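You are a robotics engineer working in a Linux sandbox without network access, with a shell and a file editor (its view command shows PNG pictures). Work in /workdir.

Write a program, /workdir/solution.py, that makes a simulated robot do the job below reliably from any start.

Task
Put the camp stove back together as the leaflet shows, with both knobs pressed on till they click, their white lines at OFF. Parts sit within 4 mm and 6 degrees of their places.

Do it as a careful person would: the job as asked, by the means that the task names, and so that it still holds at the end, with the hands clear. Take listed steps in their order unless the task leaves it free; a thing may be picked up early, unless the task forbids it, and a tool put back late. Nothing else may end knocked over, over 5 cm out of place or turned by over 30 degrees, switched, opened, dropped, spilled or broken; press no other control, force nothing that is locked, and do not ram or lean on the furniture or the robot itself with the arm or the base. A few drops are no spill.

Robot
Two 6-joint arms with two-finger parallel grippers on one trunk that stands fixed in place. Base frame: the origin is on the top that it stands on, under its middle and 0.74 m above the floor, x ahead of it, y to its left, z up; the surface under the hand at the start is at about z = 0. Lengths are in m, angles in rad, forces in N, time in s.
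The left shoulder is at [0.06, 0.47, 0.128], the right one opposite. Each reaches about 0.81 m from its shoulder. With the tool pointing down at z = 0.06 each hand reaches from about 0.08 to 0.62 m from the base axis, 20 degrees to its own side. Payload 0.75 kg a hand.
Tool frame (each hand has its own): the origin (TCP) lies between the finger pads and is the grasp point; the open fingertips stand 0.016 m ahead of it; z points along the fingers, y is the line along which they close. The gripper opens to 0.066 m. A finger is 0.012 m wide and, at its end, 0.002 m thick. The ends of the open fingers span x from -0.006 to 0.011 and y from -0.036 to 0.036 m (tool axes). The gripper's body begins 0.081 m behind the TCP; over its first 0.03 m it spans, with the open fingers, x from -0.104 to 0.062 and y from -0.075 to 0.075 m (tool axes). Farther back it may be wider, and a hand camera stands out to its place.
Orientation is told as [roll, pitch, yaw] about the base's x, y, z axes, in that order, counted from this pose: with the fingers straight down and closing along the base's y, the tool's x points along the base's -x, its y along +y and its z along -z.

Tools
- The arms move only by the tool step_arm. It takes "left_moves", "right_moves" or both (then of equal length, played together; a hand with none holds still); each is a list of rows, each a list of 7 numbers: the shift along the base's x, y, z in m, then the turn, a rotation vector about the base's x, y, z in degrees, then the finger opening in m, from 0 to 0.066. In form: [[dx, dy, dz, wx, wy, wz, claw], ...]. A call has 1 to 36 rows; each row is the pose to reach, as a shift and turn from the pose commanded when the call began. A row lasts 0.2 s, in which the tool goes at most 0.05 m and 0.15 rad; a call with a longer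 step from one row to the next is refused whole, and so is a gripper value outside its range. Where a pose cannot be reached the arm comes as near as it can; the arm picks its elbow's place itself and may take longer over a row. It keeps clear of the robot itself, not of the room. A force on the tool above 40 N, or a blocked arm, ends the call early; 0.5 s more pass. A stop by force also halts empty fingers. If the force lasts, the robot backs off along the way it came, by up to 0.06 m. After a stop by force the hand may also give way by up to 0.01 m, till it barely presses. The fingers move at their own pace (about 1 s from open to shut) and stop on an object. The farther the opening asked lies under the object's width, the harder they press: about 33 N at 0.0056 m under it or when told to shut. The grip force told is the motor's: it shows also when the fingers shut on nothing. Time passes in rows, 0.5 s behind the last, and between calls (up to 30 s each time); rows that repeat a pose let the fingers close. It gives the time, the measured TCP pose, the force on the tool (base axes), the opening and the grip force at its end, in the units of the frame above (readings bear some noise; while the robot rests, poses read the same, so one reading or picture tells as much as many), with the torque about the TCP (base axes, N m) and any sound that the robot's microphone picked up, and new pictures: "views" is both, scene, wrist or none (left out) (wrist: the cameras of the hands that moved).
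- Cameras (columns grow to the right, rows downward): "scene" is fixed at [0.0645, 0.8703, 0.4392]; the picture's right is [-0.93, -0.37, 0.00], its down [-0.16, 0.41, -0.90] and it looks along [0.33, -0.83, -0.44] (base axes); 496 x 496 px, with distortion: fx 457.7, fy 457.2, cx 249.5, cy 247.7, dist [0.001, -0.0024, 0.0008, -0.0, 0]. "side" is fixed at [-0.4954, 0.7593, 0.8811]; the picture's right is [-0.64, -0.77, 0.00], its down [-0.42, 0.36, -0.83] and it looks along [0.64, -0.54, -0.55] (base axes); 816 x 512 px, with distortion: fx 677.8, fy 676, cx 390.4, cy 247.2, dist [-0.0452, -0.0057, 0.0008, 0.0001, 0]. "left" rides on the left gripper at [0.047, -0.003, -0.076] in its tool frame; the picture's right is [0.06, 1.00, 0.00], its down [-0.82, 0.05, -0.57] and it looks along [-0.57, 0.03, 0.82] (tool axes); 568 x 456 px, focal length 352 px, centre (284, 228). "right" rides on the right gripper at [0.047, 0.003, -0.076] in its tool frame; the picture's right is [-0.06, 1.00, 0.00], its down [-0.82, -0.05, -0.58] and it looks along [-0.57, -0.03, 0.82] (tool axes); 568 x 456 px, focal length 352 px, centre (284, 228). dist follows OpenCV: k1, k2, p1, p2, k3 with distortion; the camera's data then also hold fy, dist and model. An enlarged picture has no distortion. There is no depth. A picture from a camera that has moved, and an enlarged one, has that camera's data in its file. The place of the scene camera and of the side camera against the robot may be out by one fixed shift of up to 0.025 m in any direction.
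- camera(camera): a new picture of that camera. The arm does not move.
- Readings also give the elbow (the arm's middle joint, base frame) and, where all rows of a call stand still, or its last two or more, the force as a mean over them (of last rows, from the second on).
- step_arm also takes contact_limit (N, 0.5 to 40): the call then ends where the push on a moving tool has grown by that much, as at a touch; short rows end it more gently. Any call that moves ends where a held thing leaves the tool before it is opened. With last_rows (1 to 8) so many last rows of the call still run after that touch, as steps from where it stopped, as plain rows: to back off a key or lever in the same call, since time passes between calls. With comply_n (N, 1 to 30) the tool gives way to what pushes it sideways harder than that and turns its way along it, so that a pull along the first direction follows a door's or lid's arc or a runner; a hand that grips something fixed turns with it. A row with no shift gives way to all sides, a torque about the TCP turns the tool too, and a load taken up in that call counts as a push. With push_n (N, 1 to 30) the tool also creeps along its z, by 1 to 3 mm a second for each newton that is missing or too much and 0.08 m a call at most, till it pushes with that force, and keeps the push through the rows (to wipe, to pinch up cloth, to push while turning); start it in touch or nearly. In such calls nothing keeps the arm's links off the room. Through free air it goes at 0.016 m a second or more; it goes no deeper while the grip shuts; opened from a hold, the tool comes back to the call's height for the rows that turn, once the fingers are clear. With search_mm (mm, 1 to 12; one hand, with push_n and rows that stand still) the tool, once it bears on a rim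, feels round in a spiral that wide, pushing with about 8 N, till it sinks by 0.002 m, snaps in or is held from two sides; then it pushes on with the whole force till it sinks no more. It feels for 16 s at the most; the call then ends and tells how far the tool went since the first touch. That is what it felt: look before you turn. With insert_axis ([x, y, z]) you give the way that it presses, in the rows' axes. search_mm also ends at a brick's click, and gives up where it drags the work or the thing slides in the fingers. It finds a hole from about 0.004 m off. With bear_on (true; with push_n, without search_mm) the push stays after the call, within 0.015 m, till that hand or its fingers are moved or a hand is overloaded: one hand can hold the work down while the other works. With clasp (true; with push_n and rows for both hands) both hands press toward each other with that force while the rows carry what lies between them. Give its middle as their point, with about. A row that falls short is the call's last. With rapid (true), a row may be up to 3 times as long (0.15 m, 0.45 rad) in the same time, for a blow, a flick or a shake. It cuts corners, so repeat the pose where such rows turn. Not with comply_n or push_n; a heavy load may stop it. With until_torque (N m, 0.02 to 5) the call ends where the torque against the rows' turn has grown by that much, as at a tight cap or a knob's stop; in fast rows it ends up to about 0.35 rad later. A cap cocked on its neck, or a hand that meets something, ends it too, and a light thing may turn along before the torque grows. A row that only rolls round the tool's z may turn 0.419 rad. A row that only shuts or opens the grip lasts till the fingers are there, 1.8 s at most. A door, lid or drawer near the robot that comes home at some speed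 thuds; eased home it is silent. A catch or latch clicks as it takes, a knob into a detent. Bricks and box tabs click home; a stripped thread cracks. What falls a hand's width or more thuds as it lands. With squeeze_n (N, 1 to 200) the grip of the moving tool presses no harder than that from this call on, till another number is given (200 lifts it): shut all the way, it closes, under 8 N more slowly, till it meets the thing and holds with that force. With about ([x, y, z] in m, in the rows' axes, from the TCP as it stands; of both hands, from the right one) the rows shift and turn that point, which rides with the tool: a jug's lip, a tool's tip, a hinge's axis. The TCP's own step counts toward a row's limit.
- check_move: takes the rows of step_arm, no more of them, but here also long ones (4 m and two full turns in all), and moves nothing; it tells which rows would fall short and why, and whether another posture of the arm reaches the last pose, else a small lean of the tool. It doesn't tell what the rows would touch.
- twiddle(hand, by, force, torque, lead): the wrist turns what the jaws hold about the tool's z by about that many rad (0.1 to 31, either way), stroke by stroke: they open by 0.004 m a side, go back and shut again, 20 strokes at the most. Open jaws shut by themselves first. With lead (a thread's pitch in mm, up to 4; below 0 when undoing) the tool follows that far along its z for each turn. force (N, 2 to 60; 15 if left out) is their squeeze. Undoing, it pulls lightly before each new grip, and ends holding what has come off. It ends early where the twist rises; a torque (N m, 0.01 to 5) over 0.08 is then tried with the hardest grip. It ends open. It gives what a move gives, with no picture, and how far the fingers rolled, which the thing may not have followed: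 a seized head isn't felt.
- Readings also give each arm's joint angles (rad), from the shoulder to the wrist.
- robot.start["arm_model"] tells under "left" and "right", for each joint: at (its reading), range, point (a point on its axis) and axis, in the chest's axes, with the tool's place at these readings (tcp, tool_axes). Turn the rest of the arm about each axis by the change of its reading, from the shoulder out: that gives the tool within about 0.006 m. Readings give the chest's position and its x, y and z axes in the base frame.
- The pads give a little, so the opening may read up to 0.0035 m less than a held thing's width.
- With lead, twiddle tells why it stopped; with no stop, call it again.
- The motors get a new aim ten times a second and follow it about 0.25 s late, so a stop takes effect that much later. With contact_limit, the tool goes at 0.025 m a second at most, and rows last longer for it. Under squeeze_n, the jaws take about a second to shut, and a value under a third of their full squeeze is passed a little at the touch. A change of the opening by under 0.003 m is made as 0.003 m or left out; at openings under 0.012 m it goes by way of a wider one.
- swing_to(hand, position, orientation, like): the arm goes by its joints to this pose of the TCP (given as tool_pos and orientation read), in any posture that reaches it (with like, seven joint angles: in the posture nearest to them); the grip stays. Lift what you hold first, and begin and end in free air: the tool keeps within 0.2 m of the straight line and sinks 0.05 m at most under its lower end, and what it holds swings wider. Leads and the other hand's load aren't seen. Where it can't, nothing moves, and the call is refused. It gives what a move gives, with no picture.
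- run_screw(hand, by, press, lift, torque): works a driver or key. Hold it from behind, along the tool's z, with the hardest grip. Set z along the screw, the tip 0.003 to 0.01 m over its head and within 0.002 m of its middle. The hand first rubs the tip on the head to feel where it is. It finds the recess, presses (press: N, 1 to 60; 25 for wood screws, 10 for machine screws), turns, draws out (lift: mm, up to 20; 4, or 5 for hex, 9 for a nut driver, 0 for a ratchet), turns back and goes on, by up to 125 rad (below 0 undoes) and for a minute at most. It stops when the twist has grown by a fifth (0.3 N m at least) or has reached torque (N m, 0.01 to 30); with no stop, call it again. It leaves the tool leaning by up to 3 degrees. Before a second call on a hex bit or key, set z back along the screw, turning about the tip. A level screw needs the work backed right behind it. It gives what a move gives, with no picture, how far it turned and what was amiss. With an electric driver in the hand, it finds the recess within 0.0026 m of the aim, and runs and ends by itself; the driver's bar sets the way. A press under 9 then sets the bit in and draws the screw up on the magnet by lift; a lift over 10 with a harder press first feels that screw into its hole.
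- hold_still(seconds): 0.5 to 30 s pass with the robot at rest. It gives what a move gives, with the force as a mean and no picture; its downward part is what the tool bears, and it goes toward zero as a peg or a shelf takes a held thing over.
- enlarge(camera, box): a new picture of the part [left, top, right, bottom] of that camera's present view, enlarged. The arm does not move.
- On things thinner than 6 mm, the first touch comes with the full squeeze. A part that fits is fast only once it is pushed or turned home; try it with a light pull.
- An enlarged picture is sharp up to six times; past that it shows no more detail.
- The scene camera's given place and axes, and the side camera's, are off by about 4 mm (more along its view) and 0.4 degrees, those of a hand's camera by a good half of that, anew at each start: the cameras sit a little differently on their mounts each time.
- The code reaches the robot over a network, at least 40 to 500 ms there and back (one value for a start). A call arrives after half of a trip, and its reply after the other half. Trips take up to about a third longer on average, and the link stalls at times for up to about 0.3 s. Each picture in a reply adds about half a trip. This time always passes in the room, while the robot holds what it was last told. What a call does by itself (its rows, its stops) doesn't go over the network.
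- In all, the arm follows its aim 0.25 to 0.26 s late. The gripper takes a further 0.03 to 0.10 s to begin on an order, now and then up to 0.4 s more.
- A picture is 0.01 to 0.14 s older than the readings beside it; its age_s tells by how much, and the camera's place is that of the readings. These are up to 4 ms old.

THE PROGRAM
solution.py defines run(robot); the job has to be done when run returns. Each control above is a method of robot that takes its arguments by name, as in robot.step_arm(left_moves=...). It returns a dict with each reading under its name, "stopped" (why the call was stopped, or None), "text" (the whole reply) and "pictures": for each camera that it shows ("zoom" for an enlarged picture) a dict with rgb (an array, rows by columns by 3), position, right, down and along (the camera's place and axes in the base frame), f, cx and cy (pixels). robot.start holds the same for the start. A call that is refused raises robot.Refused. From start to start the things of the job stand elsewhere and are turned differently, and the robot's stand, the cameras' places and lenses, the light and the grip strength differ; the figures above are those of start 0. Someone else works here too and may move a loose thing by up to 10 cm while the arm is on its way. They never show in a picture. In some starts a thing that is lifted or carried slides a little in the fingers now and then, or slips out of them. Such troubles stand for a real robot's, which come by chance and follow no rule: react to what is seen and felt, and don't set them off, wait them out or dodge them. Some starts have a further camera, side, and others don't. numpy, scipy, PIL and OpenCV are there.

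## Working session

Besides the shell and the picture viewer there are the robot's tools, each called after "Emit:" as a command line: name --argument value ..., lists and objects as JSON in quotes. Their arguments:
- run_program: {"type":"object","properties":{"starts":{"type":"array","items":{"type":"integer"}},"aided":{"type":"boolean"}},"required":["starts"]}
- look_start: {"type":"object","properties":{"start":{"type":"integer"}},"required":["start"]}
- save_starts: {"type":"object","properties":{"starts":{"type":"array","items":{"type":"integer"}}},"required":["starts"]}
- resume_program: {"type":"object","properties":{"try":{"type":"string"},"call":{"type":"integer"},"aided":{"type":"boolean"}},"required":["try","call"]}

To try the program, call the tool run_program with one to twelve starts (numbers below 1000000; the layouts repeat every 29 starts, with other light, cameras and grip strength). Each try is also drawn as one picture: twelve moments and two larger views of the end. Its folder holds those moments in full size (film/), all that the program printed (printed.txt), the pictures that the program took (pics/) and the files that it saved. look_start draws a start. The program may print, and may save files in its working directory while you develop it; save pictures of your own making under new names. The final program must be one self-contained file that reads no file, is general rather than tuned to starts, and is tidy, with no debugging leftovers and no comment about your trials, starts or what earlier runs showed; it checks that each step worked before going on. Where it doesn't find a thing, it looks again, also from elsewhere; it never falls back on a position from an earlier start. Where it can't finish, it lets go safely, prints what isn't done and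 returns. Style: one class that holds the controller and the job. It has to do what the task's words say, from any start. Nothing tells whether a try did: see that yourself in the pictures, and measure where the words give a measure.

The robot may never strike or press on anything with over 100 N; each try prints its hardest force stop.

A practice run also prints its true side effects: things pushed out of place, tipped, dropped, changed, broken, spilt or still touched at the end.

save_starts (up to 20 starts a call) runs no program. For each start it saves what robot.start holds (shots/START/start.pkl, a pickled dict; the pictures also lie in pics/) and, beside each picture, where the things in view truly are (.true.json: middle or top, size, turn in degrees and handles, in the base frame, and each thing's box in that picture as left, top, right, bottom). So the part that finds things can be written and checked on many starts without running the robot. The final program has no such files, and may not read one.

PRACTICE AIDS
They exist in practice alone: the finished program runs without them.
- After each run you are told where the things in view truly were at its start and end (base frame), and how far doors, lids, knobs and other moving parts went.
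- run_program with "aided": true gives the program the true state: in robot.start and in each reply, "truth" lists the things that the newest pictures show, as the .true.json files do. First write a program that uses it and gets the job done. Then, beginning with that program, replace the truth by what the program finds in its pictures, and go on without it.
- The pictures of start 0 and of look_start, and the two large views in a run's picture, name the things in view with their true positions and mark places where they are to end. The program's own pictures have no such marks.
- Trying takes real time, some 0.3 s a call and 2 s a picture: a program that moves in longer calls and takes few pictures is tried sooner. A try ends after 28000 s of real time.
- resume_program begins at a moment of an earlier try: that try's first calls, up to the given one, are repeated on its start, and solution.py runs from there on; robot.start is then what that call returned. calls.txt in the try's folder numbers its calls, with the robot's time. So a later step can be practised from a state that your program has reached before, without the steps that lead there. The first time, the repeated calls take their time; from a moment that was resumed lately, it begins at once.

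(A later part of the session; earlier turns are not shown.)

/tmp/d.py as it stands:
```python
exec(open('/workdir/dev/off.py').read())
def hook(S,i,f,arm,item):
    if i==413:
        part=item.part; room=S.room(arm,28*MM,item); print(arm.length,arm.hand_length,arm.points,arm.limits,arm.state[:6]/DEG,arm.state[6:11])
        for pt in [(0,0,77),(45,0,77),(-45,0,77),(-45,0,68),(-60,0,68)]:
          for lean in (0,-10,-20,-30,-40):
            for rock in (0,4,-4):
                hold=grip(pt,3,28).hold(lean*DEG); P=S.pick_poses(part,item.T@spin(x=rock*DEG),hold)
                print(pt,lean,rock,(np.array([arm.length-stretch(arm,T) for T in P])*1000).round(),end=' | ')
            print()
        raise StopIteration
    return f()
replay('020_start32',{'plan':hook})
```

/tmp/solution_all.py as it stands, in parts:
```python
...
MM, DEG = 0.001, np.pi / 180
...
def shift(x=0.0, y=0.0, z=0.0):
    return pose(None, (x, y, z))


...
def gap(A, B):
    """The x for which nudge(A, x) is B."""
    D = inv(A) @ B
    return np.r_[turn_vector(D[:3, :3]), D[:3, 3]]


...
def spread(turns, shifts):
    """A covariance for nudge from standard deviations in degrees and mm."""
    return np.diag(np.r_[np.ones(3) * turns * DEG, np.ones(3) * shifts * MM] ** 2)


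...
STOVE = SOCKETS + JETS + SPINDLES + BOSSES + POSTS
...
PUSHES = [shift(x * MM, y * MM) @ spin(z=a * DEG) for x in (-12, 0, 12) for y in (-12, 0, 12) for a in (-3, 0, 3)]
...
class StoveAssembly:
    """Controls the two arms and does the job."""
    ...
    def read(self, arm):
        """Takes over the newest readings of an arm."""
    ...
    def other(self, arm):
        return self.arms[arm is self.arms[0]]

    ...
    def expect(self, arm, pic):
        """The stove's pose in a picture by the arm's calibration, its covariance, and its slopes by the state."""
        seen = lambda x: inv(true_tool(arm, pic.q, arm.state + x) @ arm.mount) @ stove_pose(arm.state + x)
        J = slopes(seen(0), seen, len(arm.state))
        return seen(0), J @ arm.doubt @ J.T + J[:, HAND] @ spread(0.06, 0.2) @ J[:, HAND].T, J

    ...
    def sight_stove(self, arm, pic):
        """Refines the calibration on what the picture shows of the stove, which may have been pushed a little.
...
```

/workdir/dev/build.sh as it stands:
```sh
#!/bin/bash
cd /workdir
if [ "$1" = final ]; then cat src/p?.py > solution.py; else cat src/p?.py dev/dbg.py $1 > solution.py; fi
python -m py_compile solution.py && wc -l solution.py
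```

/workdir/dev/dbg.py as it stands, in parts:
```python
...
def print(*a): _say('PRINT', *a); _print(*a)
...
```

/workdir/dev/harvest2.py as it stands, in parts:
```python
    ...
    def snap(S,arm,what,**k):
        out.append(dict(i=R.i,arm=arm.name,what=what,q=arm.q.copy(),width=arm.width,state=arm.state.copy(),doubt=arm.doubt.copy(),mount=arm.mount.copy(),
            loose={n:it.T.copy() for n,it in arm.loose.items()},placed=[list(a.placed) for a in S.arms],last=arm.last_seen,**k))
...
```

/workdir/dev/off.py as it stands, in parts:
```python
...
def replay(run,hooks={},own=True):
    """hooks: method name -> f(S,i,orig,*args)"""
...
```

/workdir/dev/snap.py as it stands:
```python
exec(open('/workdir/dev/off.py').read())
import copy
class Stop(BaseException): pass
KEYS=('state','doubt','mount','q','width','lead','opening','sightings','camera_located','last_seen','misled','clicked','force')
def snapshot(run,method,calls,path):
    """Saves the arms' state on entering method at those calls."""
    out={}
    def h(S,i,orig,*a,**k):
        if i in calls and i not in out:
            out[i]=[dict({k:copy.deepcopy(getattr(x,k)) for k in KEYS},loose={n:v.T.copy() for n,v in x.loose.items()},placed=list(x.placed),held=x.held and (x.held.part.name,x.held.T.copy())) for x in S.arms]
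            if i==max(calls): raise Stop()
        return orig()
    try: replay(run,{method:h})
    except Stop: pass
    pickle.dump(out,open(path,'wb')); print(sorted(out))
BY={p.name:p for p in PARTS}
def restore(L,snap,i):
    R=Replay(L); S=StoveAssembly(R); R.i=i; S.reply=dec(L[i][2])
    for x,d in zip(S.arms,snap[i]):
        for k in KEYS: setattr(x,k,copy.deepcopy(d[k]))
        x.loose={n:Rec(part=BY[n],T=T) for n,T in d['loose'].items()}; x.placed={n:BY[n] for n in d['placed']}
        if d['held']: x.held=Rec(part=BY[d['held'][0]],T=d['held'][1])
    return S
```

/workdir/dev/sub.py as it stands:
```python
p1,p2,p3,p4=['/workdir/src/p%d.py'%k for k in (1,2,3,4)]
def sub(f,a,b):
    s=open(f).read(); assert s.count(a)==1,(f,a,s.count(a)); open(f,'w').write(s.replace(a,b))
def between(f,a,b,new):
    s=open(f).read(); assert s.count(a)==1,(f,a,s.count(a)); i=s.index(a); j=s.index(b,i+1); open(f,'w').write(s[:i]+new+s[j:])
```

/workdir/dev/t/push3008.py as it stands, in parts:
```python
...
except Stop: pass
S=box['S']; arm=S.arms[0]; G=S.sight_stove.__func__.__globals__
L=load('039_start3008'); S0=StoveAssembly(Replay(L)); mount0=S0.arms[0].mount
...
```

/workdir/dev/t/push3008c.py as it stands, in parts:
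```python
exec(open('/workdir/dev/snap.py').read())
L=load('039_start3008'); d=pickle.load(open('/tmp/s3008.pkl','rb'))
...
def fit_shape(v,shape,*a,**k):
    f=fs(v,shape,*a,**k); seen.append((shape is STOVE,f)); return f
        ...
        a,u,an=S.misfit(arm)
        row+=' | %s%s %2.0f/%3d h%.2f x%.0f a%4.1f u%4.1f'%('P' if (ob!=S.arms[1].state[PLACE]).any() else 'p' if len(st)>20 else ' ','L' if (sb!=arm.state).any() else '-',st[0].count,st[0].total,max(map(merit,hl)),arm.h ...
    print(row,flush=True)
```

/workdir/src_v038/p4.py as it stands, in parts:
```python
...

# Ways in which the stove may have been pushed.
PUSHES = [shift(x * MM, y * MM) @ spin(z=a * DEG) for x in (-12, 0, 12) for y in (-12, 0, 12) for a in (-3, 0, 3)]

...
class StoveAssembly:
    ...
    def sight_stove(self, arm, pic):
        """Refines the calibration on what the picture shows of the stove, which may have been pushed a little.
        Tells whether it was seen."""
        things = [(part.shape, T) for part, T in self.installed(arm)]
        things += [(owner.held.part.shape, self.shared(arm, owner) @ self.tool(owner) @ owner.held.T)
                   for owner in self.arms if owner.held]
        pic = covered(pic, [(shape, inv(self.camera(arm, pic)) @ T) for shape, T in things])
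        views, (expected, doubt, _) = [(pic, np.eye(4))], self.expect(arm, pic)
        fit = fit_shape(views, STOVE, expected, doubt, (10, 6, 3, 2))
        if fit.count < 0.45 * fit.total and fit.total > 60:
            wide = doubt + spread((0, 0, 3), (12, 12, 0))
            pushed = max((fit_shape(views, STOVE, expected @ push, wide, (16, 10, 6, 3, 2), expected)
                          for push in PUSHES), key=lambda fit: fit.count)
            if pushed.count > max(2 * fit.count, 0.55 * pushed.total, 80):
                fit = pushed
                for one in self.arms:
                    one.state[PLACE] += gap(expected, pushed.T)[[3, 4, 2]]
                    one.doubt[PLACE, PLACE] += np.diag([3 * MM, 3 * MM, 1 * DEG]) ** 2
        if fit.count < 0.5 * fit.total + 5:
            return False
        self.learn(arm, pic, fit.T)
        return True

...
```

```bash
cd /workdir; cat > /tmp/e.py <<'EOF'
exec(open('/workdir/dev/sub.py').read())
sub(p4, """# Ways in which the stove may have been pushed.
""", """# Ways in which the stove may be off from where it is expected: by the calibration's error, or by a push.
ERRORS = [shift(x * MM, y * MM) for x in (-4, 0, 4) for y in (-4, 0, 4)]
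""")
sub(p4, """        fit = fit_shape(views, STOVE, expected, doubt, (10, 6, 3, 2))
        if fit.count < 0.45 * fit.total and fit.total > 60:
            wide = doubt + spread((0, 0, 3), (12, 12, 0))
            pushed = max((fit_shape(views, STOVE, expected @ push, wide, (16, 10, 6, 3, 2), expected)
                          for push in PUSHES), key=lambda fit: fit.count)
            if pushed.count > max(2 * fit.count, 0.55 * pushed.total, 80):
""", """        poor = lambda fit: fit.count < 0.45 * fit.total and fit.total > 60

        def best_of(moves, doubt, reaches):
            fits = [fit_shape(views, STOVE, expected @ move, doubt, reaches, expected) for move in moves]
            return max(fits, key=lambda fit: fit.count)

        fit = fit_shape(views, STOVE, expected, doubt, (10, 6, 3, 2))
        if poor(fit):
            fit = best_of(ERRORS, doubt, (10, 6, 3, 2))
        if poor(fit):
            pushed = best_of(PUSHES, doubt + spread((0, 0, 3), (12, 12, 0)), (16, 10, 6, 3, 2))
            if pushed.count > max(2 * fit.count, 0.55 * pushed.total, 130):
""")
EOF
python /tmp/e.py; sed -i "s/'p' if len(st)>20 else ' '/'p' if len(st)>20 else 'e' if len(st)>5 else ' '/" dev/t/push3008c.py
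cat > dev/t/sight_cmp.py <<'EOF'
exec(open('/workdir/dev/snap.py').read())
run=sys.argv[1]; stat=dict(n=0,same=0)
def h(S,i,orig,arm,pic):
    N=StoveAssembly.__new__(StoveAssembly); N.reply=S.reply; N.arms=[]
    for a in S.arms:
        b=Rec(**vars(a)); b.state=a.state.copy(); b.doubt=a.doubt.copy(); N.arms.append(b)
    b=N.arms[S.arms[1] is arm]; T0=S.expect(arm,pic)[0]; o=S.other(arm).state.copy()
    rn=N.sight_stove(b,pic); ro=orig(); stat['n']+=1
    if rn==ro and np.allclose(b.state,arm.state): stat['same']+=1
    else:
        u=np.r_[[DEG]*3,[MM]*3]; W=shift(.025,.098*arm.side)
        print(run,i,arm.name,arm.held and arm.held.part.name,'old',ro,'P'*int((o!=S.other(arm).state).any()),(gap(T0@W,S.expect(arm,pic)[0]@W)/u).round(1),'new',rn,'P'*int((o!=N.other(b).state).any()),(gap(T0@W,N.expect(b,pic)[0]@W)/u).round(1),flush=True)
    return ro
replay(run,{'sight_stove':h}); print(run,stat)
EOF
export OMP_NUM_THREADS=1 OPENBLAS_NUM_THREADS=1
(timeout 100 python dev/t/push3008c.py 16 > /tmp/c0.txt; for r in 036_start2024 036_start2025 036_start2014; do timeout 110 python dev/t/sight_cmp.py $r; done > /tmp/c1.txt 2>&1) &
(for r in 036_start2026 036_start2022 037_start2029 037_start2030; do timeout 100 python dev/t/sight_cmp.py $r; done > /tmp/c2.txt 2>&1) ; wait; cat /tmp/c0.txt /tmp/c1.txt /tmp/c2.txt
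```

```text
 | eL 23/136 h0.65 x-1 a 4.1 u34.3 |  L 82/133 h0.64 x-1 a 4.1 u16.4 |  - 55/105 h0.44 x-1 a 1.0 u 2.1 |  L 81/136 h0.63 x-1 a 3.1 u37.6 |  L 85/136 h0.64 x-2 a11.6 u20.3 |  - 51/105 h0.32 x-2 a13.1 u-1.0
 | eL 20/136 h0.65 x-1 a 3.9 u34.4 |  L 82/133 h0.64 x-1 a 4.1 u16.3 |  - 55/105 h0.44 x-1 a 0.9 u 2.1 |  L 82/136 h0.63 x-1 a 2.9 u37.6 |  L 85/136 h0.64 x-2 a11.6 u20.2 |  - 53/105 h0.32 x-2 a13.0 u-1.0
 |  L 84/136 h0.65 x-1 a 4.1 u33.8 |  L 81/131 h0.64 x-1 a 4.1 u16.0 |  L 58/105 h0.44 x-1 a 1.0 u 1.8 |  L 78/136 h0.63 x-1 a 2.9 u37.4 |  L 85/136 h0.64 x-2 a11.7 u20.0 |  - 50/105 h0.32 x-2 a13.1 u-1.3
 | eL 26/136 h0.65 x-1 a 4.2 u34.0 |  L 80/132 h0.64 x-1 a 3.9 u16.1 |  L 58/105 h0.44 x-1 a 1.1 u 1.9 |  L 81/136 h0.63 x-1 a 3.3 u37.4 |  L 84/136 h0.64 x-2 a11.3 u20.2 |  - 56/105 h0.32 x-2 a12.9 u-1.1
 |  L 86/136 h0.65 x-1 a 4.0 u34.2 |  L 82/133 h0.64 x-1 a 4.2 u16.3 |  - 55/105 h0.44 x-1 a 0.9 u 2.1 |  L 83/136 h0.63 x-1 a 3.0 u37.6 |  L 85/136 h0.64 x-2 a11.6 u20.3 |  - 49/105 h0.32 x-2 a13.1 u-1.0
 | eL 24/136 h0.65 x-1 a 3.5 u35.4 |  - 69/133 h0.64 x-1 a 4.0 u17.7 |  L 70/108 h0.44 x-1 a 0.2 u 3.4 |  L 77/136 h0.63 x-1 a 2.6 u38.7 |  L 77/136 h0.64 x-2 a12.1 u21.4 |  L 68/106 h0.32 x-2 a13.7 u 0.2
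 |  L 85/136 h0.65 x-1 a 3.9 u34.6 |  L 81/132 h0.64 x-1 a 4.0 u16.4 |  - 58/107 h0.44 x-1 a 0.8 u 2.2 |  L 77/136 h0.63 x-1 a 3.1 u37.7 |  L 84/136 h0.64 x-2 a11.6 u20.3 |  - 51/105 h0.32 x-2 a13.1 u-1.0
 | eL 21/136 h0.65 x-1 a 3.7 u34.4 |  L 82/133 h0.64 x-1 a 4.1 u16.4 |  - 56/106 h0.44 x-1 a 0.8 u 2.1 |  L 81/136 h0.63 x-1 a 2.9 u37.7 |  L 85/136 h0.64 x-2 a11.6 u20.3 |  - 53/105 h0.32 x-2 a13.0 u-1.0
 |  L 85/136 h0.65 x-1 a 4.1 u34.1 |  L 82/133 h0.64 x-1 a 4.1 u16.2 |  - 57/105 h0.44 x-1 a 1.0 u 1.9 |  L 84/136 h0.63 x-1 a 3.0 u37.5 |  L 84/136 h0.64 x-2 a11.5 u20.1 |  - 52/105 h0.32 x-2 a12.9 u-1.1
 | eL 27/136 h0.65 x-1 a 4.0 u33.6 |  L 81/132 h0.64 x-1 a 4.1 u15.9 |  - 56/105 h0.44 x-1 a 0.8 u 1.7 |  L 82/136 h0.63 x-1 a 3.0 u37.2 |  L 84/136 h0.64 x-2 a11.6 u19.9 |  - 51/105 h0.32 x-2 a13.2 u-1.3
 |  L 86/136 h0.65 x-1 a 4.2 u34.2 |  L 82/133 h0.64 x-1 a 4.2 u16.3 |  - 57/105 h0.44 x-1 a 1.1 u 2.0 |  L 83/136 h0.63 x-1 a 2.9 u37.7 |  L 85/136 h0.64 x-2 a11.5 u20.4 |  - 52/105 h0.32 x-2 a12.9 u-0.9
 |  L 84/136 h0.65 x-1 a 3.9 u33.9 |  L 82/131 h0.64 x-1 a 4.1 u16.0 |  L 58/105 h0.44 x-1 a 0.8 u 1.8 |  L 79/136 h0.63 x-1 a 2.8 u37.4 |  L 85/136 h0.64 x-2 a11.6 u20.1 |  - 52/105 h0.32 x-2 a13.1 u-1.2
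 | eL 20/136 h0.65 x-1 a 4.1 u34.0 |  L 81/132 h0.64 x-1 a 4.0 u16.1 |  - 56/105 h0.44 x-1 a 1.0 u 1.8 |  L 83/136 h0.63 x-1 a 3.1 u37.4 |  L 85/136 h0.64 x-2 a11.4 u20.1 |  - 51/105 h0.32 x-2 a12.9 u-1.2
 | eL 23/136 h0.65 x-1 a 3.9 u34.3 |  L 82/133 h0.64 x-1 a 4.2 u16.4 |  - 56/105 h0.44 x-1 a 0.8 u 2.1 |  L 82/136 h0.63 x-1 a 2.8 u37.7 |  L 85/136 h0.64 x-2 a11.6 u20.3 |  - 50/105 h0.32 x-2 a13.1 u-1.0
 |  L 87/136 h0.65 x-1 a 3.6 u34.4 |  L 81/132 h0.64 x-1 a 4.2 u16.3 |  - 56/105 h0.44 x-1 a 0.6 u 2.0 |  L 78/136 h0.63 x-1 a 2.9 u37.5 |  L 84/136 h0.64 x-2 a11.7 u20.2 |  L 59/105 h0.32 x-2 a13.3 u-1.1
 |  L 86/136 h0.65 x-1 a 3.8 u34.5 |  L 73/133 h0.64 x-1 a 4.2 u16.3 |  - 57/105 h0.44 x-1 a 0.7 u 2.1 |  L 81/136 h0.63 x-1 a 3.0 u37.6 |  L 84/136 h0.64 x-2 a11.7 u20.2 |  - 56/105 h0.32 x-2 a13.4 u-1.1
036_start2024 {'n': 78, 'same': 78}
036_start2025 {'n': 76, 'same': 76}
036_start2014 {'n': 87, 'same': 87}
036_start2026 {'n': 86, 'same': 86}
036_start2022 {'n': 79, 'same': 79}
037_start2029 {'n': 82, 'same': 82}
037_start2030 {'n': 82, 'same': 82}
```

```bash
cd /workdir; dev/build.sh final; awk 'length>120{print FILENAME": "FNR": "length}' solution.py; grep -c "development only" solution.py; cp solution.py solution_v040.py; rm -rf src_v040; cp -r src src_v040
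```

```text
1618 solution.py
0
```

Emit:
run_program --starts '[3012,3013,3014,3015,3016,3017,3018,3019,3020,3021,3022,3023]'

```text
start 3012: the program ran to its end; ended at 621 s after 492 calls; force stops 0; side effects: none; picture: runs/040_start3012/film.png
truly, at the start (base frame, m): steel drip ring middle [0.336, 0.318, 0.017], turned 107.0 degrees; grey burner base middle [0.168, 0.369, 0.01], turned -43.0 degrees; brass flame ring middle [0.286, 0.482, 0.017], turned -137.0 degrees; black burner disc middle [0.428, 0.463, 0.018], turned -88.0 degrees; black pan support middle [0.504, 0.326, 0.042], turned -82.0 degrees; green wind shield middle [0.598, 0.38, 0.056], turned 2.0 degrees; steel drip ring middle [0.314, -0.309, 0.017], turned -90.0 degrees; grey burner base middle [0.214, -0.414, 0.014], turned 56.0 degrees; brass flame ring middle [0.307, -0.455, 0.017], turned -46.0 degrees; black burner disc middle [0.429, -0.444, 0.018], turned -90.0 degrees; black pan support middle [0.484, -0.314, 0.042], turned -90.0 degrees; green wind shield middle [0.596, -0.354, 0.056], turned 0.0 degrees; red gas knob middle [0.508, 0.466, 0.021], turned -88.0 degrees; red gas knob middle [0.544, -0.491, 0.017], turned -143.0 degrees; green camp stove middle [0.374, 0.011, 0.048], turned -90.0 degrees; stove leaflet middle [0.631, 0.01, 0.133], turned -89.0 degrees
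truly, at the end (base frame, m): steel drip ring middle [0.401, 0.109, 0.069], turned 78.0 degrees; grey burner base middle [0.402, 0.109, 0.08], turned -48.0 degrees; brass flame ring middle [0.402, 0.109, 0.092], turned 169.0 degrees; black burner disc middle [0.402, 0.109, 0.102], turned -94.0 degrees; black pan support middle [0.401, 0.11, 0.094], turned -180.0 degrees; green wind shield middle [0.393, 0.205, 0.108], turned 90.0 degrees; steel drip ring middle [0.402, -0.087, 0.069], turned -71.0 degrees; grey burner base middle [0.402, -0.088, 0.08], turned 151.0 degrees; brass flame ring middle [0.402, -0.088, 0.092], turned -16.0 degrees; black burner disc middle [0.402, -0.089, 0.102], turned -120.0 degrees; black pan support middle [0.402, -0.088, 0.094], turned 0.0 degrees; green wind shield middle [0.394, -0.181, 0.108], turned -90.0 degrees; red gas knob middle [0.279, 0.109, 0.073], turned -90.0 degrees; red gas knob middle [0.279, -0.087, 0.073], turned -89.0 degrees; left stove parts board middle [0.429, 0.372, 0.017], turned -88.0 degrees; right stove parts board middle [0.426, -0.354, 0.017], turned -90.0 degrees
Setback with the right flame ring: it is not where it was
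The stove is assembled.

start 3013: the program ran to its end; ended at 727 s after 493 calls; force stops 1, the hardest at 43 N; side effects: none; picture: runs/040_start3013/film.png
truly, at the start (base frame, m): steel drip ring middle [0.268, 0.337, 0.017], turned -26.0 degrees; grey burner base middle [0.242, 0.467, 0.018], turned -23.0 degrees; brass flame ring middle [0.344, 0.464, 0.019], turned -92.0 degrees; black burner disc middle [0.424, 0.462, 0.018], turned -92.0 degrees; black pan support middle [0.476, 0.331, 0.042], turned -92.0 degrees; green wind shield middle [0.589, 0.368, 0.056], turned -2.0 degrees; steel drip ring middle [0.343, -0.285, 0.017], turned 0.0 degrees; grey burner base middle [0.107, -0.307, 0.01], turned -79.0 degrees; brass flame ring middle [0.269, -0.472, 0.017], turned 146.0 degrees; black burner disc middle [0.444, -0.443, 0.018], turned -89.0 degrees; black pan support middle [0.497, -0.312, 0.042], turned -89.0 degrees; green wind shield middle [0.609, -0.35, 0.056], turned 1.0 degrees; red gas knob middle [0.532, 0.459, 0.021], turned 74.0 degrees; red gas knob middle [0.557, -0.461, 0.021], turned 48.0 degrees; green camp stove middle [0.374, 0.011, 0.048], turned -90.0 degrees; left stove parts board middle [0.417, 0.372, 0.017], turned -92.0 degrees
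truly, at the end (base frame, m): steel drip ring middle [0.403, 0.109, 0.069], turned -58.0 degrees; grey burner base middle [0.402, 0.109, 0.08], turned -64.0 degrees; brass flame ring middle [0.402, 0.109, 0.092], turned -138.0 degrees; black burner disc middle [0.402, 0.11, 0.102], turned -68.0 degrees; black pan support middle [0.401, 0.11, 0.094], turned 180.0 degrees; green wind shield middle [0.393, 0.206, 0.108], turned 90.0 degrees; steel drip ring middle [0.401, -0.087, 0.069], turned 33.0 degrees; grey burner base middle [0.401, -0.087, 0.08], turned -17.0 degrees; brass flame ring middle [0.401, -0.088, 0.092], turned -164.0 degrees; black burner disc middle [0.401, -0.088, 0.102], turned -104.0 degrees; black pan support middle [0.402, -0.088, 0.094], turned 0.0 degrees; green wind shield middle [0.394, -0.181, 0.108], turned -90.0 degrees; red gas knob middle [0.279, 0.109, 0.073], turned -90.0 degrees; red gas knob middle [0.279, -0.087, 0.073], turned -90.0 degrees; left stove parts board middle [0.422, 0.372, 0.017], turned -92.0 degrees; right stove parts board middle [0.441, -0.352, 0.017], turned -89.0 degrees
The stove is assembled.

start 3014: the program ran to its end; ended at 590 s after 457 calls; force stops 0; side effects: none; picture: runs/040_start3014/film.png
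truly, at the start (base frame, m): steel drip ring middle [0.276, 0.271, 0.017], turned -9.0 degrees; grey burner base middle [0.247, 0.405, 0.018], turned 34.0 degrees; brass flame ring middle [0.356, 0.419, 0.019], turned -92.0 degrees; black burner disc middle [0.436, 0.417, 0.018], turned -92.0 degrees; black pan support middle [0.487, 0.285, 0.042], turned -92.0 degrees; green wind shield middle [0.6, 0.321, 0.056], turned -2.0 degrees; steel drip ring middle [0.321, -0.356, 0.017], turned -90.0 degrees; grey burner base middle [0.13, -0.258, 0.01], turned -129.0 degrees; brass flame ring middle [0.357, -0.491, 0.019], turned -90.0 degrees; black burner disc middle [0.492, -0.498, 0.016], turned 120.0 degrees; black pan support middle [0.491, -0.36, 0.042], turned -90.0 degrees; green wind shield middle [0.604, -0.399, 0.056], turned 0.0 degrees; red gas knob middle [0.516, 0.414, 0.021], turned -92.0 degrees; red gas knob middle [0.576, -0.538, 0.017], turned -128.0 degrees; green camp stove middle [0.374, -0.039, 0.048], turned -90.0 degrees; left stove parts board middle [0.428, 0.327, 0.017], turned -92.0 degrees
truly, at the end (base frame, m): steel drip ring middle [0.402, 0.059, 0.069], turned -11.0 degrees; grey burner base middle [0.402, 0.059, 0.08], turned 9.0 degrees; brass flame ring middle [0.402, 0.06, 0.092], turned -133.0 degrees; black burner disc middle [0.402, 0.059, 0.102], turned -80.0 degrees; black pan support middle [0.402, 0.058, 0.094], turned -180.0 degrees; green wind shield middle [0.395, 0.155, 0.108], turned 90.0 degrees; steel drip ring middle [0.401, -0.137, 0.069], turned -73.0 degrees; grey burner base middle [0.402, -0.137, 0.08], turned -159.0 degrees; brass flame ring middle [0.401, -0.137, 0.092], turned -40.0 degrees; black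 burner disc middle [0.4, -0.137, 0.102], turned -135.0 degrees; black pan support middle [0.401, -0.138, 0.094], turned -90.0 degrees; green wind shield middle [0.393, -0.234, 0.108], turned -90.0 degrees; red gas knob middle [0.279, 0.059, 0.073], turned -90.0 degrees; red gas knob middle [0.279, -0.137, 0.073], turned -89.0 degrees; left stove parts board middle [0.429, 0.327, 0.017], turned -92.0 degrees; right stove parts board middle [0.438, -0.4, 0.017], turned -90.0 degrees
Setback with the right knob: it is not where it was
The stove is assembled.

start 3015: the program ran to its end; ended at 951 s after 708 calls; force stops 0; side effects: none; picture: runs/040_start3015/film.png
truly, at the start (base frame, m): steel drip ring middle [0.235, 0.35, 0.017], turned -49.0 degrees; grey burner base middle [0.215, 0.484, 0.018], turned -167.0 degrees; brass flame ring middle [0.325, 0.48, 0.019], turned -95.0 degrees; black burner disc middle [0.405, 0.474, 0.018], turned -95.0 degrees; black pan support middle [0.448, 0.34, 0.042], turned -95.0 degrees; green wind shield middle [0.563, 0.37, 0.056], turned -5.0 degrees; steel drip ring middle [0.264, -0.309, 0.017], turned -90.0 degrees; grey burner base middle [0.219, -0.444, 0.018], turned -90.0 degrees; brass flame ring middle [0.299, -0.444, 0.019], turned -90.0 degrees; black burner disc middle [0.532, -0.493, 0.008], turned -80.0 degrees; black pan support middle [0.434, -0.314, 0.042], turned -90.0 degrees; green wind shield middle [0.546, -0.354, 0.056], turned 0.0 degrees; red gas knob middle [0.516, 0.446, 0.021], turned 116.0 degrees; red gas knob middle [0.467, -0.49, 0.018], turned 96.0 degrees; green camp stove middle [0.324, 0.011, 0.048], turned -90.0 degrees; left stove parts board middle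 [0.392, 0.384, 0.017], turned -95.0 degrees
truly, at the end (base frame, m): steel drip ring middle [0.351, 0.109, 0.069], turned -50.0 degrees; grey burner base middle [0.352, 0.109, 0.08], turned 130.0 degrees; brass flame ring middle [0.351, 0.11, 0.092], turned -139.0 degrees; black burner disc middle [0.351, 0.109, 0.102], turned 162.0 degrees; black pan support middle [0.353, 0.11, 0.094], turned -180.0 degrees; green wind shield middle [0.344, 0.205, 0.108], turned 90.0 degrees; steel drip ring middle [0.352, -0.086, 0.069], turned -81.0 degrees; grey burner base middle [0.351, -0.087, 0.08], turned -58.0 degrees; brass flame ring middle [0.351, -0.088, 0.092], turned -48.0 degrees; black burner disc middle [0.351, -0.088, 0.102], turned -82.0 degrees; black pan support middle [0.352, -0.087, 0.094], turned 0.0 degrees; green wind shield middle [0.522, -0.35, 0.028], turned 180.0 degrees; red gas knob middle [0.229, 0.109, 0.073], turned -91.0 degrees; red gas knob middle [0.229, -0.087, 0.073], turned -90.0 degrees; left stove parts board middle [0.398, 0.384, 0.017], turned -95.0 degrees; right stove parts board middle [0.379, -0.354, 0.017], turned -90.0 degrees
Setback with the right drip ring: it slipped out of the fingers
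Setback with the right burner disc: it slipped out of the fingers
Setback with the right wind shield: it would not go into its seat
Setback with the right wind shield: it is not where it was
Setback with the right wind shield: it is not where it was
Setback with the right wind shield: it is not where it was
Setback with the right wind shield: it is not where it was
Setback with the right wind shield: it is not where it was
Setback with the right wind shield: it is not where it was
Setback with the right wind shield: it is not where it was
Setback with the right wind shield: it is not where it was
Setback with the right wind shield: it is not where it was
Setback with the right wind shield: it is not where it was
Setback with the right wind shield: it is not where it was
Setback with the right wind shield: it is not where it was
Setback with the right wind shield: it is not where it was
Setback with the right wind shield: it is not where it was
Stopped: the right wind shield could not be put in its place
Not done: right wind shield

start 3016: the program ran to its end; ended at 614 s after 502 calls; force stops 0; side effects: none; picture: runs/040_start3016/film.png
truly, at the start (base frame, m): steel drip ring middle [0.281, 0.28, 0.017], turned 89.0 degrees; grey burner base middle [0.216, 0.382, 0.015], turned -101.0 degrees; brass flame ring middle [0.344, 0.409, 0.019], turned -91.0 degrees; black burner disc middle [0.424, 0.407, 0.018], turned -91.0 degrees; black pan support middle [0.476, 0.276, 0.042], turned -91.0 degrees; green wind shield middle [0.589, 0.314, 0.056], turned -1.0 degrees; steel drip ring middle [0.326, -0.354, 0.017], turned -93.0 degrees; grey burner base middle [0.104, -0.302, 0.01], turned -42.0 degrees; black burner disc middle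 [0.433, -0.495, 0.018], turned -93.0 degrees; black pan support middle [0.496, -0.368, 0.042], turned -93.0 degrees; green wind shield middle [0.605, -0.414, 0.056], turned -3.0 degrees; red gas knob middle [0.542, 0.409, 0.021], turned -177.0 degrees; red gas knob middle [0.532, -0.529, 0.021], turned -106.0 degrees; green camp stove middle [0.374, -0.039, 0.048], turned -90.0 degrees; left stove parts board middle [0.417, 0.317, 0.017], turned -91.0 degrees; stove leaflet middle [0.639, -0.039, 0.133], turned -90.0 degrees
truly, at the end (base frame, m): steel drip ring middle [0.402, 0.06, 0.069], turned 85.0 degrees; grey burner base middle [0.402, 0.06, 0.08], turned -64.0 degrees; brass flame ring middle [0.402, 0.06, 0.092], turned -119.0 degrees; black burner disc middle [0.402, 0.059, 0.102], turned -73.0 degrees; black pan support middle [0.403, 0.059, 0.094], turned 180.0 degrees; green wind shield middle [0.393, 0.155, 0.108], turned 90.0 degrees; steel drip ring middle [0.401, -0.137, 0.069], turned -81.0 degrees; grey burner base middle [0.402, -0.137, 0.08], turned -61.0 degrees; brass flame ring middle [0.402, -0.137, 0.092], turned 63.0 degrees; black burner disc middle [0.402, -0.137, 0.102], turned -122.0 degrees; black pan support middle [0.401, -0.138, 0.094], turned -90.0 degrees; green wind shield middle [0.394, -0.232, 0.108], turned -90.0 degrees; red gas knob middle [0.279, 0.059, 0.073], turned -90.0 degrees; red gas knob middle [0.279, -0.137, 0.073], turned -90.0 degrees; left stove parts board middle [0.421, 0.317, 0.017], turned -91.0 degrees; right stove parts board middle [0.434, -0.405, 0.017], turned -93.0 degrees
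Setback with the right burner base: a pose is out of reach
The stove is assembled.

start 3017: the program ran to its end; ended at 552 s after 452 calls; force stops 0; side effects: none; picture: runs/040_start3017/film.png
truly, at the start (base frame, m): steel drip ring middle [0.314, 0.29, 0.017], turned -89.0 degrees; grey burner base middle [0.158, 0.328, 0.01], turned -146.0 degrees; brass flame ring middle [0.346, 0.426, 0.019], turned -89.0 degrees; black burner disc middle [0.426, 0.428, 0.018], turned -89.0 degrees; black pan support middle [0.484, 0.299, 0.042], turned -89.0 degrees; green wind shield middle [0.595, 0.341, 0.056], turned 1.0 degrees; steel drip ring middle [0.33, -0.353, 0.017], turned -91.0 degrees; grey burner base middle [0.225, -0.467, 0.014], turned 125.0 degrees; brass flame ring middle [0.363, -0.489, 0.019], turned -91.0 degrees; black burner disc middle [0.443, -0.489, 0.018], turned -91.0 degrees; black pan support middle [0.5, -0.36, 0.042], turned -91.0 degrees; green wind shield middle [0.611, -0.401, 0.056], turned -1.0 degrees; red gas knob middle [0.523, 0.415, 0.021], turned 66.0 degrees; red gas knob middle [0.523, -0.49, 0.021], turned -91.0 degrees; green camp stove middle [0.374, -0.039, 0.048], turned -90.0 degrees; left stove parts board middle [0.423, 0.338, 0.017], turned -89.0 degrees
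truly, at the end (base frame, m): steel drip ring middle [0.401, 0.059, 0.069], turned -102.0 degrees; grey burner base middle [0.402, 0.058, 0.08], turned -132.0 degrees; brass flame ring middle [0.403, 0.058, 0.092], turned -121.0 degrees; black burner disc middle [0.403, 0.057, 0.102], turned -68.0 degrees; black pan support middle [0.403, 0.058, 0.094], turned 180.0 degrees; green wind shield middle [0.393, 0.156, 0.108], turned 90.0 degrees; steel drip ring middle [0.401, -0.136, 0.069], turned -72.0 degrees; grey burner base middle [0.402, -0.137, 0.08], turned 170.0 degrees; brass flame ring middle [0.403, -0.136, 0.092], turned -43.0 degrees; black burner disc middle [0.404, -0.136, 0.102], turned -116.0 degrees; black pan support middle [0.402, -0.138, 0.094], turned -90.0 degrees; green wind shield middle [0.393, -0.231, 0.108], turned -90.0 degrees; red gas knob middle [0.279, 0.059, 0.073], turned -90.0 degrees; red gas knob middle [0.279, -0.137, 0.073], turned -90.0 degrees; left stove parts board middle [0.426, 0.337, 0.017], turned -89.0 degrees; right stove parts board middle [0.439, -0.399, 0.017], turned -91.0 degrees
The stove is assembled.

start 3018: the program ran to its end; ended at 596 s after 439 calls; force stops 0; side effects: none; picture: runs/040_start3018/film.png
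truly, at the start (base frame, m): steel drip ring middle [0.314, 0.281, 0.017], turned -90.0 degrees; grey burner base middle [0.159, 0.355, 0.01], turned 100.0 degrees; brass flame ring middle [0.284, 0.39, 0.017], turned 25.0 degrees; black burner disc middle [0.386, 0.423, 0.017], turned 171.0 degrees; black pan support middle [0.484, 0.286, 0.042], turned -90.0 degrees; green wind shield middle [0.596, 0.326, 0.056], turned 0.0 degrees; steel drip ring middle [0.314, -0.359, 0.017], turned -90.0 degrees; grey burner base middle [0.121, -0.284, 0.01], turned 85.0 degrees; brass flame ring middle [0.349, -0.494, 0.019], turned -90.0 degrees; black burner disc middle [0.59, -0.542, 0.008], turned 94.0 degrees; black pan support middle [0.484, -0.364, 0.042], turned -90.0 degrees; green wind shield middle [0.596, -0.404, 0.056], turned 0.0 degrees; red gas knob middle [0.509, 0.416, 0.021], turned -90.0 degrees; red gas knob middle [0.501, -0.512, 0.021], turned -180.0 degrees; green camp stove middle [0.374, -0.039, 0.048], turned -90.0 degrees; left stove parts board middle [0.424, 0.326, 0.017], turned -90.0 degrees
truly, at the end (base frame, m): steel drip ring middle [0.402, 0.058, 0.069], turned -105.0 degrees; grey burner base middle [0.402, 0.058, 0.08], turned -171.0 degrees; brass flame ring middle [0.402, 0.058, 0.092], turned 3.0 degrees; black burner disc middle [0.401, 0.058, 0.102], turned 151.0 degrees; black pan support middle [0.402, 0.06, 0.094], turned -180.0 degrees; green wind shield middle [0.394, 0.155, 0.108], turned 90.0 degrees; steel drip ring middle [0.402, -0.138, 0.069], turned -57.0 degrees; grey burner base middle [0.402, -0.137, 0.08], turned 58.0 degrees; brass flame ring middle [0.402, -0.137, 0.092], turned -45.0 degrees; black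 burner disc middle [0.402, -0.137, 0.102], turned 72.0 degrees; black pan support middle [0.402, -0.138, 0.094], turned -90.0 degrees; green wind shield middle [0.394, -0.233, 0.108], turned -90.0 degrees; red gas knob middle [0.279, 0.059, 0.073], turned -91.0 degrees; red gas knob middle [0.279, -0.137, 0.073], turned -90.0 degrees; left stove parts board middle [0.425, 0.326, 0.017], turned -90.0 degrees; right stove parts board middle [0.424, -0.404, 0.017], turned -90.0 degrees
The stove is assembled.

start 3019: the program ran to its end; ended at 605 s after 467 calls; force stops 0; side effects: none; picture: runs/040_start3019/film.png
truly, at the start (base frame, m): steel drip ring middle [0.259, 0.319, 0.017], turned 167.0 degrees; grey burner base middle [0.251, 0.446, 0.018], turned -47.0 degrees; brass flame ring middle [0.324, 0.475, 0.019], turned -82.0 degrees; black burner disc middle [0.403, 0.485, 0.018], turned -82.0 degrees; black pan support middle [0.474, 0.363, 0.042], turned -82.0 degrees; green wind shield middle [0.58, 0.418, 0.056], turned 8.0 degrees; steel drip ring middle [0.336, -0.315, 0.017], turned -87.0 degrees; grey burner base middle [0.176, -0.238, 0.01], turned 20.0 degrees; brass flame ring middle [0.331, -0.462, 0.017], turned 49.0 degrees; black burner disc middle [0.458, -0.444, 0.018], turned -87.0 degrees; black pan support middle [0.506, -0.311, 0.042], turned -87.0 degrees; green wind shield middle [0.62, -0.346, 0.056], turned 3.0 degrees; red gas knob middle [0.474, 0.476, 0.021], turned 171.0 degrees; red gas knob middle [0.558, -0.454, 0.021], turned 118.0 degrees; green camp stove middle [0.374, 0.011, 0.048], turned -90.0 degrees; left stove parts board middle [0.41, 0.395, 0.017], turned -82.0 degrees
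truly, at the end (base frame, m): steel drip ring middle [0.401, 0.109, 0.069], turned 153.0 degrees; grey burner base middle [0.402, 0.109, 0.08], turned -83.0 degrees; brass flame ring middle [0.403, 0.108, 0.092], turned -121.0 degrees; black burner disc middle [0.404, 0.108, 0.102], turned -74.0 degrees; black pan support middle [0.403, 0.11, 0.094], turned -180.0 degrees; green wind shield middle [0.394, 0.206, 0.108], turned 90.0 degrees; steel drip ring middle [0.402, -0.088, 0.069], turned -64.0 degrees; grey burner base middle [0.402, -0.087, 0.08], turned 0.0 degrees; brass flame ring middle [0.401, -0.087, 0.092], turned 89.0 degrees; black burner disc middle [0.401, -0.087, 0.102], turned -102.0 degrees; black pan support middle [0.402, -0.088, 0.094], turned 0.0 degrees; green wind shield middle [0.394, -0.181, 0.108], turned -90.0 degrees; red gas knob middle [0.279, 0.109, 0.073], turned -90.0 degrees; red gas knob middle [0.279, -0.087, 0.073], turned -89.0 degrees; left stove parts board middle [0.41, 0.395, 0.017], turned -82.0 degrees; right stove parts board middle [0.447, -0.353, 0.017], turned -87.0 degrees
Setback with the left burner base: it slipped out of the fingers
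The stove is assembled.

start 3020: the program ran to its end; ended at 683 s after 494 calls; force stops 0; side effects: none; picture: runs/040_start3020/film.png
truly, at the start (base frame, m): steel drip ring middle [0.33, 0.352, 0.017], turned -38.0 degrees; grey burner base middle [0.212, 0.485, 0.01], turned -30.0 degrees; brass flame ring middle [0.309, 0.482, 0.017], turned 177.0 degrees; black burner disc middle [0.438, 0.485, 0.018], turned -82.0 degrees; black pan support middle [0.511, 0.364, 0.042], turned -82.0 degrees; green wind shield middle [0.616, 0.42, 0.056], turned 8.0 degrees; steel drip ring middle [0.307, -0.287, 0.017], turned 89.0 degrees; grey burner base middle [0.22, -0.407, 0.014], turned -130.0 degrees; brass flame ring middle [0.349, -0.451, 0.019], turned -92.0 degrees; black burner disc middle [0.429, -0.454, 0.018], turned -92.0 degrees; black pan support middle [0.49, -0.327, 0.042], turned -92.0 degrees; green wind shield middle [0.6, -0.371, 0.056], turned -2.0 degrees; red gas knob middle [0.517, 0.471, 0.021], turned -86.0 degrees; red gas knob middle [0.557, -0.437, 0.021], turned 49.0 degrees; green camp stove middle [0.374, 0.011, 0.048], turned -90.0 degrees; left stove parts board middle [0.446, 0.395, 0.017], turned -82.0 degrees
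truly, at the end (base frame, m): steel drip ring middle [0.402, 0.11, 0.069], turned -69.0 degrees; grey burner base middle [0.402, 0.11, 0.08], turned -101.0 degrees; brass flame ring middle [0.401, 0.11, 0.092], turned 130.0 degrees; black burner disc middle [0.401, 0.11, 0.102], turned -71.0 degrees; black pan support middle [0.401, 0.109, 0.094], turned -180.0 degrees; green wind shield middle [0.393, 0.206, 0.108], turned 90.0 degrees; steel drip ring middle [0.401, -0.087, 0.069], turned 105.0 degrees; grey burner base middle [0.402, -0.087, 0.08], turned -18.0 degrees; brass flame ring middle [0.401, -0.087, 0.092], turned -59.0 degrees; black burner disc middle [0.401, -0.088, 0.102], turned -113.0 degrees; black pan support middle [0.401, -0.087, 0.094], turned 0.0 degrees; green wind shield middle [0.395, -0.183, 0.108], turned -90.0 degrees; red gas knob middle [0.279, 0.109, 0.073], turned -90.0 degrees; red gas knob middle [0.279, -0.087, 0.073], turned -91.0 degrees; right stove parts board middle [0.434, -0.364, 0.017], turned -93.0 degrees; left stove parts board middle [0.444, 0.395, 0.017], turned -82.0 degrees
The stove is assembled.

start 3021: the program ran to its end; ended at 726 s after 482 calls; force stops 0; side effects: none; picture: runs/040_start3021/film.png
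truly, at the start (base frame, m): steel drip ring middle [0.338, 0.263, 0.017], turned 14.0 degrees; grey burner base middle [0.257, 0.397, 0.018], turned -143.0 degrees; brass flame ring middle [0.367, 0.413, 0.019], turned -88.0 degrees; black burner disc middle [0.446, 0.415, 0.018], turned -88.0 degrees; black pan support middle [0.505, 0.286, 0.042], turned -88.0 degrees; green wind shield middle [0.616, 0.329, 0.056], turned 2.0 degrees; steel drip ring middle [0.329, -0.359, 0.017], turned -89.0 degrees; grey burner base middle [0.242, -0.476, 0.015], turned -60.0 degrees; brass flame ring middle [0.366, -0.493, 0.019], turned -89.0 degrees; black burner disc middle [0.446, -0.492, 0.018], turned -89.0 degrees; black pan support middle [0.499, -0.361, 0.042], turned -89.0 degrees; green wind shield middle [0.612, -0.399, 0.056], turned 1.0 degrees; red gas knob middle [0.554, 0.438, 0.021], turned -130.0 degrees; red gas knob middle [0.519, -0.537, 0.018], turned 86.0 degrees; green camp stove middle [0.374, -0.039, 0.048], turned -90.0 degrees; stove leaflet middle [0.639, -0.039, 0.133], turned -90.0 degrees
truly, at the end (base frame, m): steel drip ring middle [0.402, 0.059, 0.069], turned -11.0 degrees; grey burner base middle [0.401, 0.059, 0.08], turned -169.0 degrees; brass flame ring middle [0.402, 0.059, 0.092], turned -122.0 degrees; black burner disc middle [0.402, 0.058, 0.102], turned -64.0 degrees; black pan support middle [0.401, 0.06, 0.094], turned -180.0 degrees; green wind shield middle [0.393, 0.155, 0.108], turned 90.0 degrees; steel drip ring middle [0.402, -0.138, 0.069], turned -57.0 degrees; grey burner base middle [0.401, -0.137, 0.08], turned -9.0 degrees; brass flame ring middle [0.401, -0.137, 0.092], turned -32.0 degrees; black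 burner disc middle [0.402, -0.138, 0.102], turned 30.0 degrees; black pan support middle [0.401, -0.138, 0.094], turned -90.0 degrees; green wind shield middle [0.393, -0.232, 0.108], turned -90.0 degrees; red gas knob middle [0.279, 0.059, 0.073], turned -89.0 degrees; red gas knob middle [0.279, -0.137, 0.073], turned -89.0 degrees; left stove parts board middle [0.446, 0.325, 0.017], turned -88.0 degrees; right stove parts board middle [0.443, -0.402, 0.017], turned -89.0 degrees
The stove is assembled.

start 3022: the program ran to its end; ended at 730 s after 519 calls; force stops 0; side effects: none; picture: runs/040_start3022/film.png
truly, at the start (base frame, m): steel drip ring middle [0.325, 0.329, 0.017], turned -87.0 degrees; grey burner base middle [0.162, 0.375, 0.01], turned 87.0 degrees; brass flame ring middle [0.354, 0.465, 0.019], turned -87.0 degrees; black burner disc middle [0.434, 0.469, 0.018], turned -87.0 degrees; black pan support middle [0.494, 0.342, 0.042], turned -87.0 degrees; green wind shield middle [0.605, 0.387, 0.056], turned 3.0 degrees; steel drip ring middle [0.324, -0.307, 0.017], turned 83.0 degrees; grey burner base middle [0.189, -0.21, 0.01], turned 141.0 degrees; brass flame ring middle [0.274, -0.471, 0.017], turned -74.0 degrees; black burner disc middle [0.44, -0.49, 0.012], turned -105.0 degrees; black pan support middle [0.484, -0.314, 0.042], turned -90.0 degrees; green wind shield middle [0.596, -0.354, 0.056], turned 0.0 degrees; red gas knob middle [0.514, 0.473, 0.021], turned -87.0 degrees; red gas knob middle [0.55, -0.465, 0.021], turned 149.0 degrees; green camp stove middle [0.374, 0.011, 0.048], turned -90.0 degrees; left stove parts board middle [0.433, 0.379, 0.017], turned -87.0 degrees
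truly, at the end (base frame, m): steel drip ring middle [0.402, 0.11, 0.069], turned -123.0 degrees; grey burner base middle [0.402, 0.109, 0.08], turned 148.0 degrees; brass flame ring middle [0.402, 0.109, 0.092], turned -130.0 degrees; black burner disc middle [0.402, 0.11, 0.102], turned -73.0 degrees; black pan support middle [0.401, 0.11, 0.094], turned -180.0 degrees; green wind shield middle [0.394, 0.205, 0.108], turned 90.0 degrees; steel drip ring middle [0.401, -0.087, 0.069], turned 112.0 degrees; grey burner base middle [0.402, -0.087, 0.08], turned 155.0 degrees; brass flame ring middle [0.401, -0.088, 0.092], turned -30.0 degrees; black burner disc middle [0.401, -0.088, 0.102], turned 160.0 degrees; black pan support middle [0.402, -0.086, 0.094], turned 0.0 degrees; green wind shield middle [0.394, -0.183, 0.108], turned -90.0 degrees; red gas knob middle [0.279, 0.109, 0.073], turned -90.0 degrees; red gas knob middle [0.279, -0.087, 0.073], turned -89.0 degrees; right stove parts board middle [0.424, -0.354, 0.017], turned -90.0 degrees; left stove parts board middle [0.434, 0.379, 0.017], turned -87.0 degrees
Setback with the left drip ring: it slipped out of the fingers
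Setback with the right burner base: it is not where it was
The stove is assembled.

start 3023: the program ran to its end; ended at 534 s after 447 calls; force stops 0; side effects: none; picture: runs/040_start3023/film.png
truly, at the start (base frame, m): steel drip ring middle [0.281, 0.268, 0.017], turned 4.0 degrees; grey burner base middle [0.138, 0.323, 0.01], turned -54.0 degrees; brass flame ring middle [0.321, 0.421, 0.019], turned -87.0 degrees; black burner disc middle [0.401, 0.425, 0.018], turned -87.0 degrees; black pan support middle [0.463, 0.298, 0.042], turned -87.0 degrees; green wind shield middle [0.572, 0.343, 0.056], turned 3.0 degrees; steel drip ring middle [0.27, -0.41, 0.017], turned -87.0 degrees; grey burner base middle [0.097, -0.265, 0.01], turned -18.0 degrees; brass flame ring middle [0.272, -0.517, 0.017], turned 111.0 degrees; black burner disc middle [0.393, -0.538, 0.018], turned -87.0 degrees; black pan support middle [0.44, -0.405, 0.042], turned -87.0 degrees; green wind shield middle [0.555, -0.438, 0.056], turned 3.0 degrees; red gas knob middle [0.485, 0.411, 0.021], turned 74.0 degrees; red gas knob middle [0.496, -0.526, 0.021], turned 132.0 degrees; green camp stove middle [0.324, -0.039, 0.048], turned -90.0 degrees; stove leaflet middle [0.578, -0.03, 0.133], turned -91.0 degrees
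truly, at the end (base frame, m): steel drip ring middle [0.352, 0.06, 0.069], turned -10.0 degrees; grey burner base middle [0.352, 0.059, 0.08], turned -54.0 degrees; brass flame ring middle [0.353, 0.059, 0.092], turned -129.0 degrees; black burner disc middle [0.353, 0.059, 0.102], turned -74.0 degrees; black pan support middle [0.351, 0.058, 0.094], turned -180.0 degrees; green wind shield middle [0.345, 0.155, 0.108], turned 90.0 degrees; steel drip ring middle [0.351, -0.137, 0.069], turned -56.0 degrees; grey burner base middle [0.352, -0.137, 0.08], turned -19.0 degrees; brass flame ring middle [0.351, -0.138, 0.092], turned 171.0 degrees; black burner disc middle [0.351, -0.138, 0.102], turned -107.0 degrees; black pan support middle [0.351, -0.138, 0.094], turned 0.0 degrees; green wind shield middle [0.344, -0.232, 0.108], turned 90.0 degrees; red gas knob middle [0.229, 0.059, 0.073], turned -89.0 degrees; red gas knob middle [0.229, -0.137, 0.073], turned -89.0 degrees; left stove parts board middle [0.4, 0.335, 0.017], turned -87.0 degrees; right stove parts board middle [0.384, -0.448, 0.017], turned -87.0 degrees
The stove is assembled.
```

```bash
cd /workdir; ls runs/040_start3015/pics | grep png | awk -F_ '$1>440' | tr '\n' ' '; echo; sed -n '470,600p' runs/040_start3015/calls.txt | awk '{printf "%s:%s ", $1,$2}'
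```

```text
441_right.png 444_right.png 462_right.png 464_right.png 466_right.png 476_right.png 481_right.png 489_right.png 492_left.png 495_left.png 512_left.png 512_right.png 524_left.png 524_right.png 534_left.png 534_right.png 540_left.png 540_right.png 544_left.png 544_right.png 548_right.png 551_right.png 563_left.png 563_right.png 568_left.png 568_right.png 579_left.png 579_right.png 588_left.png 588_right.png 590_left.png 590_right.png 593_left.png 593_right.png 595_left.png 595_right.png 600_left.png 600_right.png 602_left.png 602_right.png 609_left.png 609_right.png 629_right.png 635_right.png 637_right.png 639_right.png 641_right.png 643_right.png 648_right.png 654_right.png 656_right.png 658_right.png 663_right.png 665_right.png 667_right.png 672_right.png 674_right.png 680_right.png 682_right.png 684_right.png 689_right.png 691_right.png 693_right.png 698_right.png 700_right.png 702_right.png 707_right.png 710_right.png 712_right.png 714_right.png 719_right.png 721_right.png 723_right.png 728_right.png 730_right.png 732_right.png 737_right.png 740_right.png 742_right.png 747_right.png 749_right.png 751_right.png 753_right.png 755_right.png 
470:626.2 471:627.1 472:628.0 473:628.9 474:629.7 475:630.6 476:631.8 477:632.6 478:633.5 479:634.4 480:635.3 481:636.1 482:637.0 483:637.9 484:638.8 485:639.9 486:640.8 487:641.6 488:642.5 489:643.4 490:644.2 491:645.6 492:646.8 493:648.4 494:649.3 495:652.5 496:654.2 497:655.9 498:656.8 499:660.0 500:661.3 501:662.2 502:663.1 503:664.0 504:664.9 505:665.8 506:666.6 507:667.5 508:668.4 509:669.7 510:671.4 511:676.2 512:677.1 513:678.2 514:679.1 515:680.0 516:680.9 517:681.7 518:682.9 519:683.8 520:684.6 521:685.5 522:686.4 523:687.3 524:688.2 525:689.0 526:689.9 527:690.8 528:691.7 529:692.8 530:693.7 531:694.5 532:695.4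 533:696.3 534:697.2 535:698.1 536:699.0 537:699.8 538:701.8 539:702.7 540:703.9 541:704.7 542:706.2 543:707.1 544:708.3 545:709.2 546:710.1 547:711.0 548:711.9 549:713.3 550:714.2 551:715.5 552:716.4 553:717.3 554:718.2 555:719.0 556:719.9 557:720.8 558:722.3 559:725.9 560:726.9 561:727.8 562:728.7 563:729.6 564:730.4 565:731.3 566:732.2 567:733.1 568:733.9 569:734.8 570:735.7 571:736.8 572:738.2 573:739.8 574:742.8 575:745.9 576:746.8 577:749.5 578:750.8 579:751.9 580:753.0 581:755.1 582:756.0 583:758.4 584:759.3 585:762.1 586:763.0 587:765.6 588:766.5 589:769.4 590:770.2 591:772.4 592:773.5 593:774.6 594:775.7 595:776.5 596:778.5 597:779.5 598:780.6 599:782.7 600:783.6 
```

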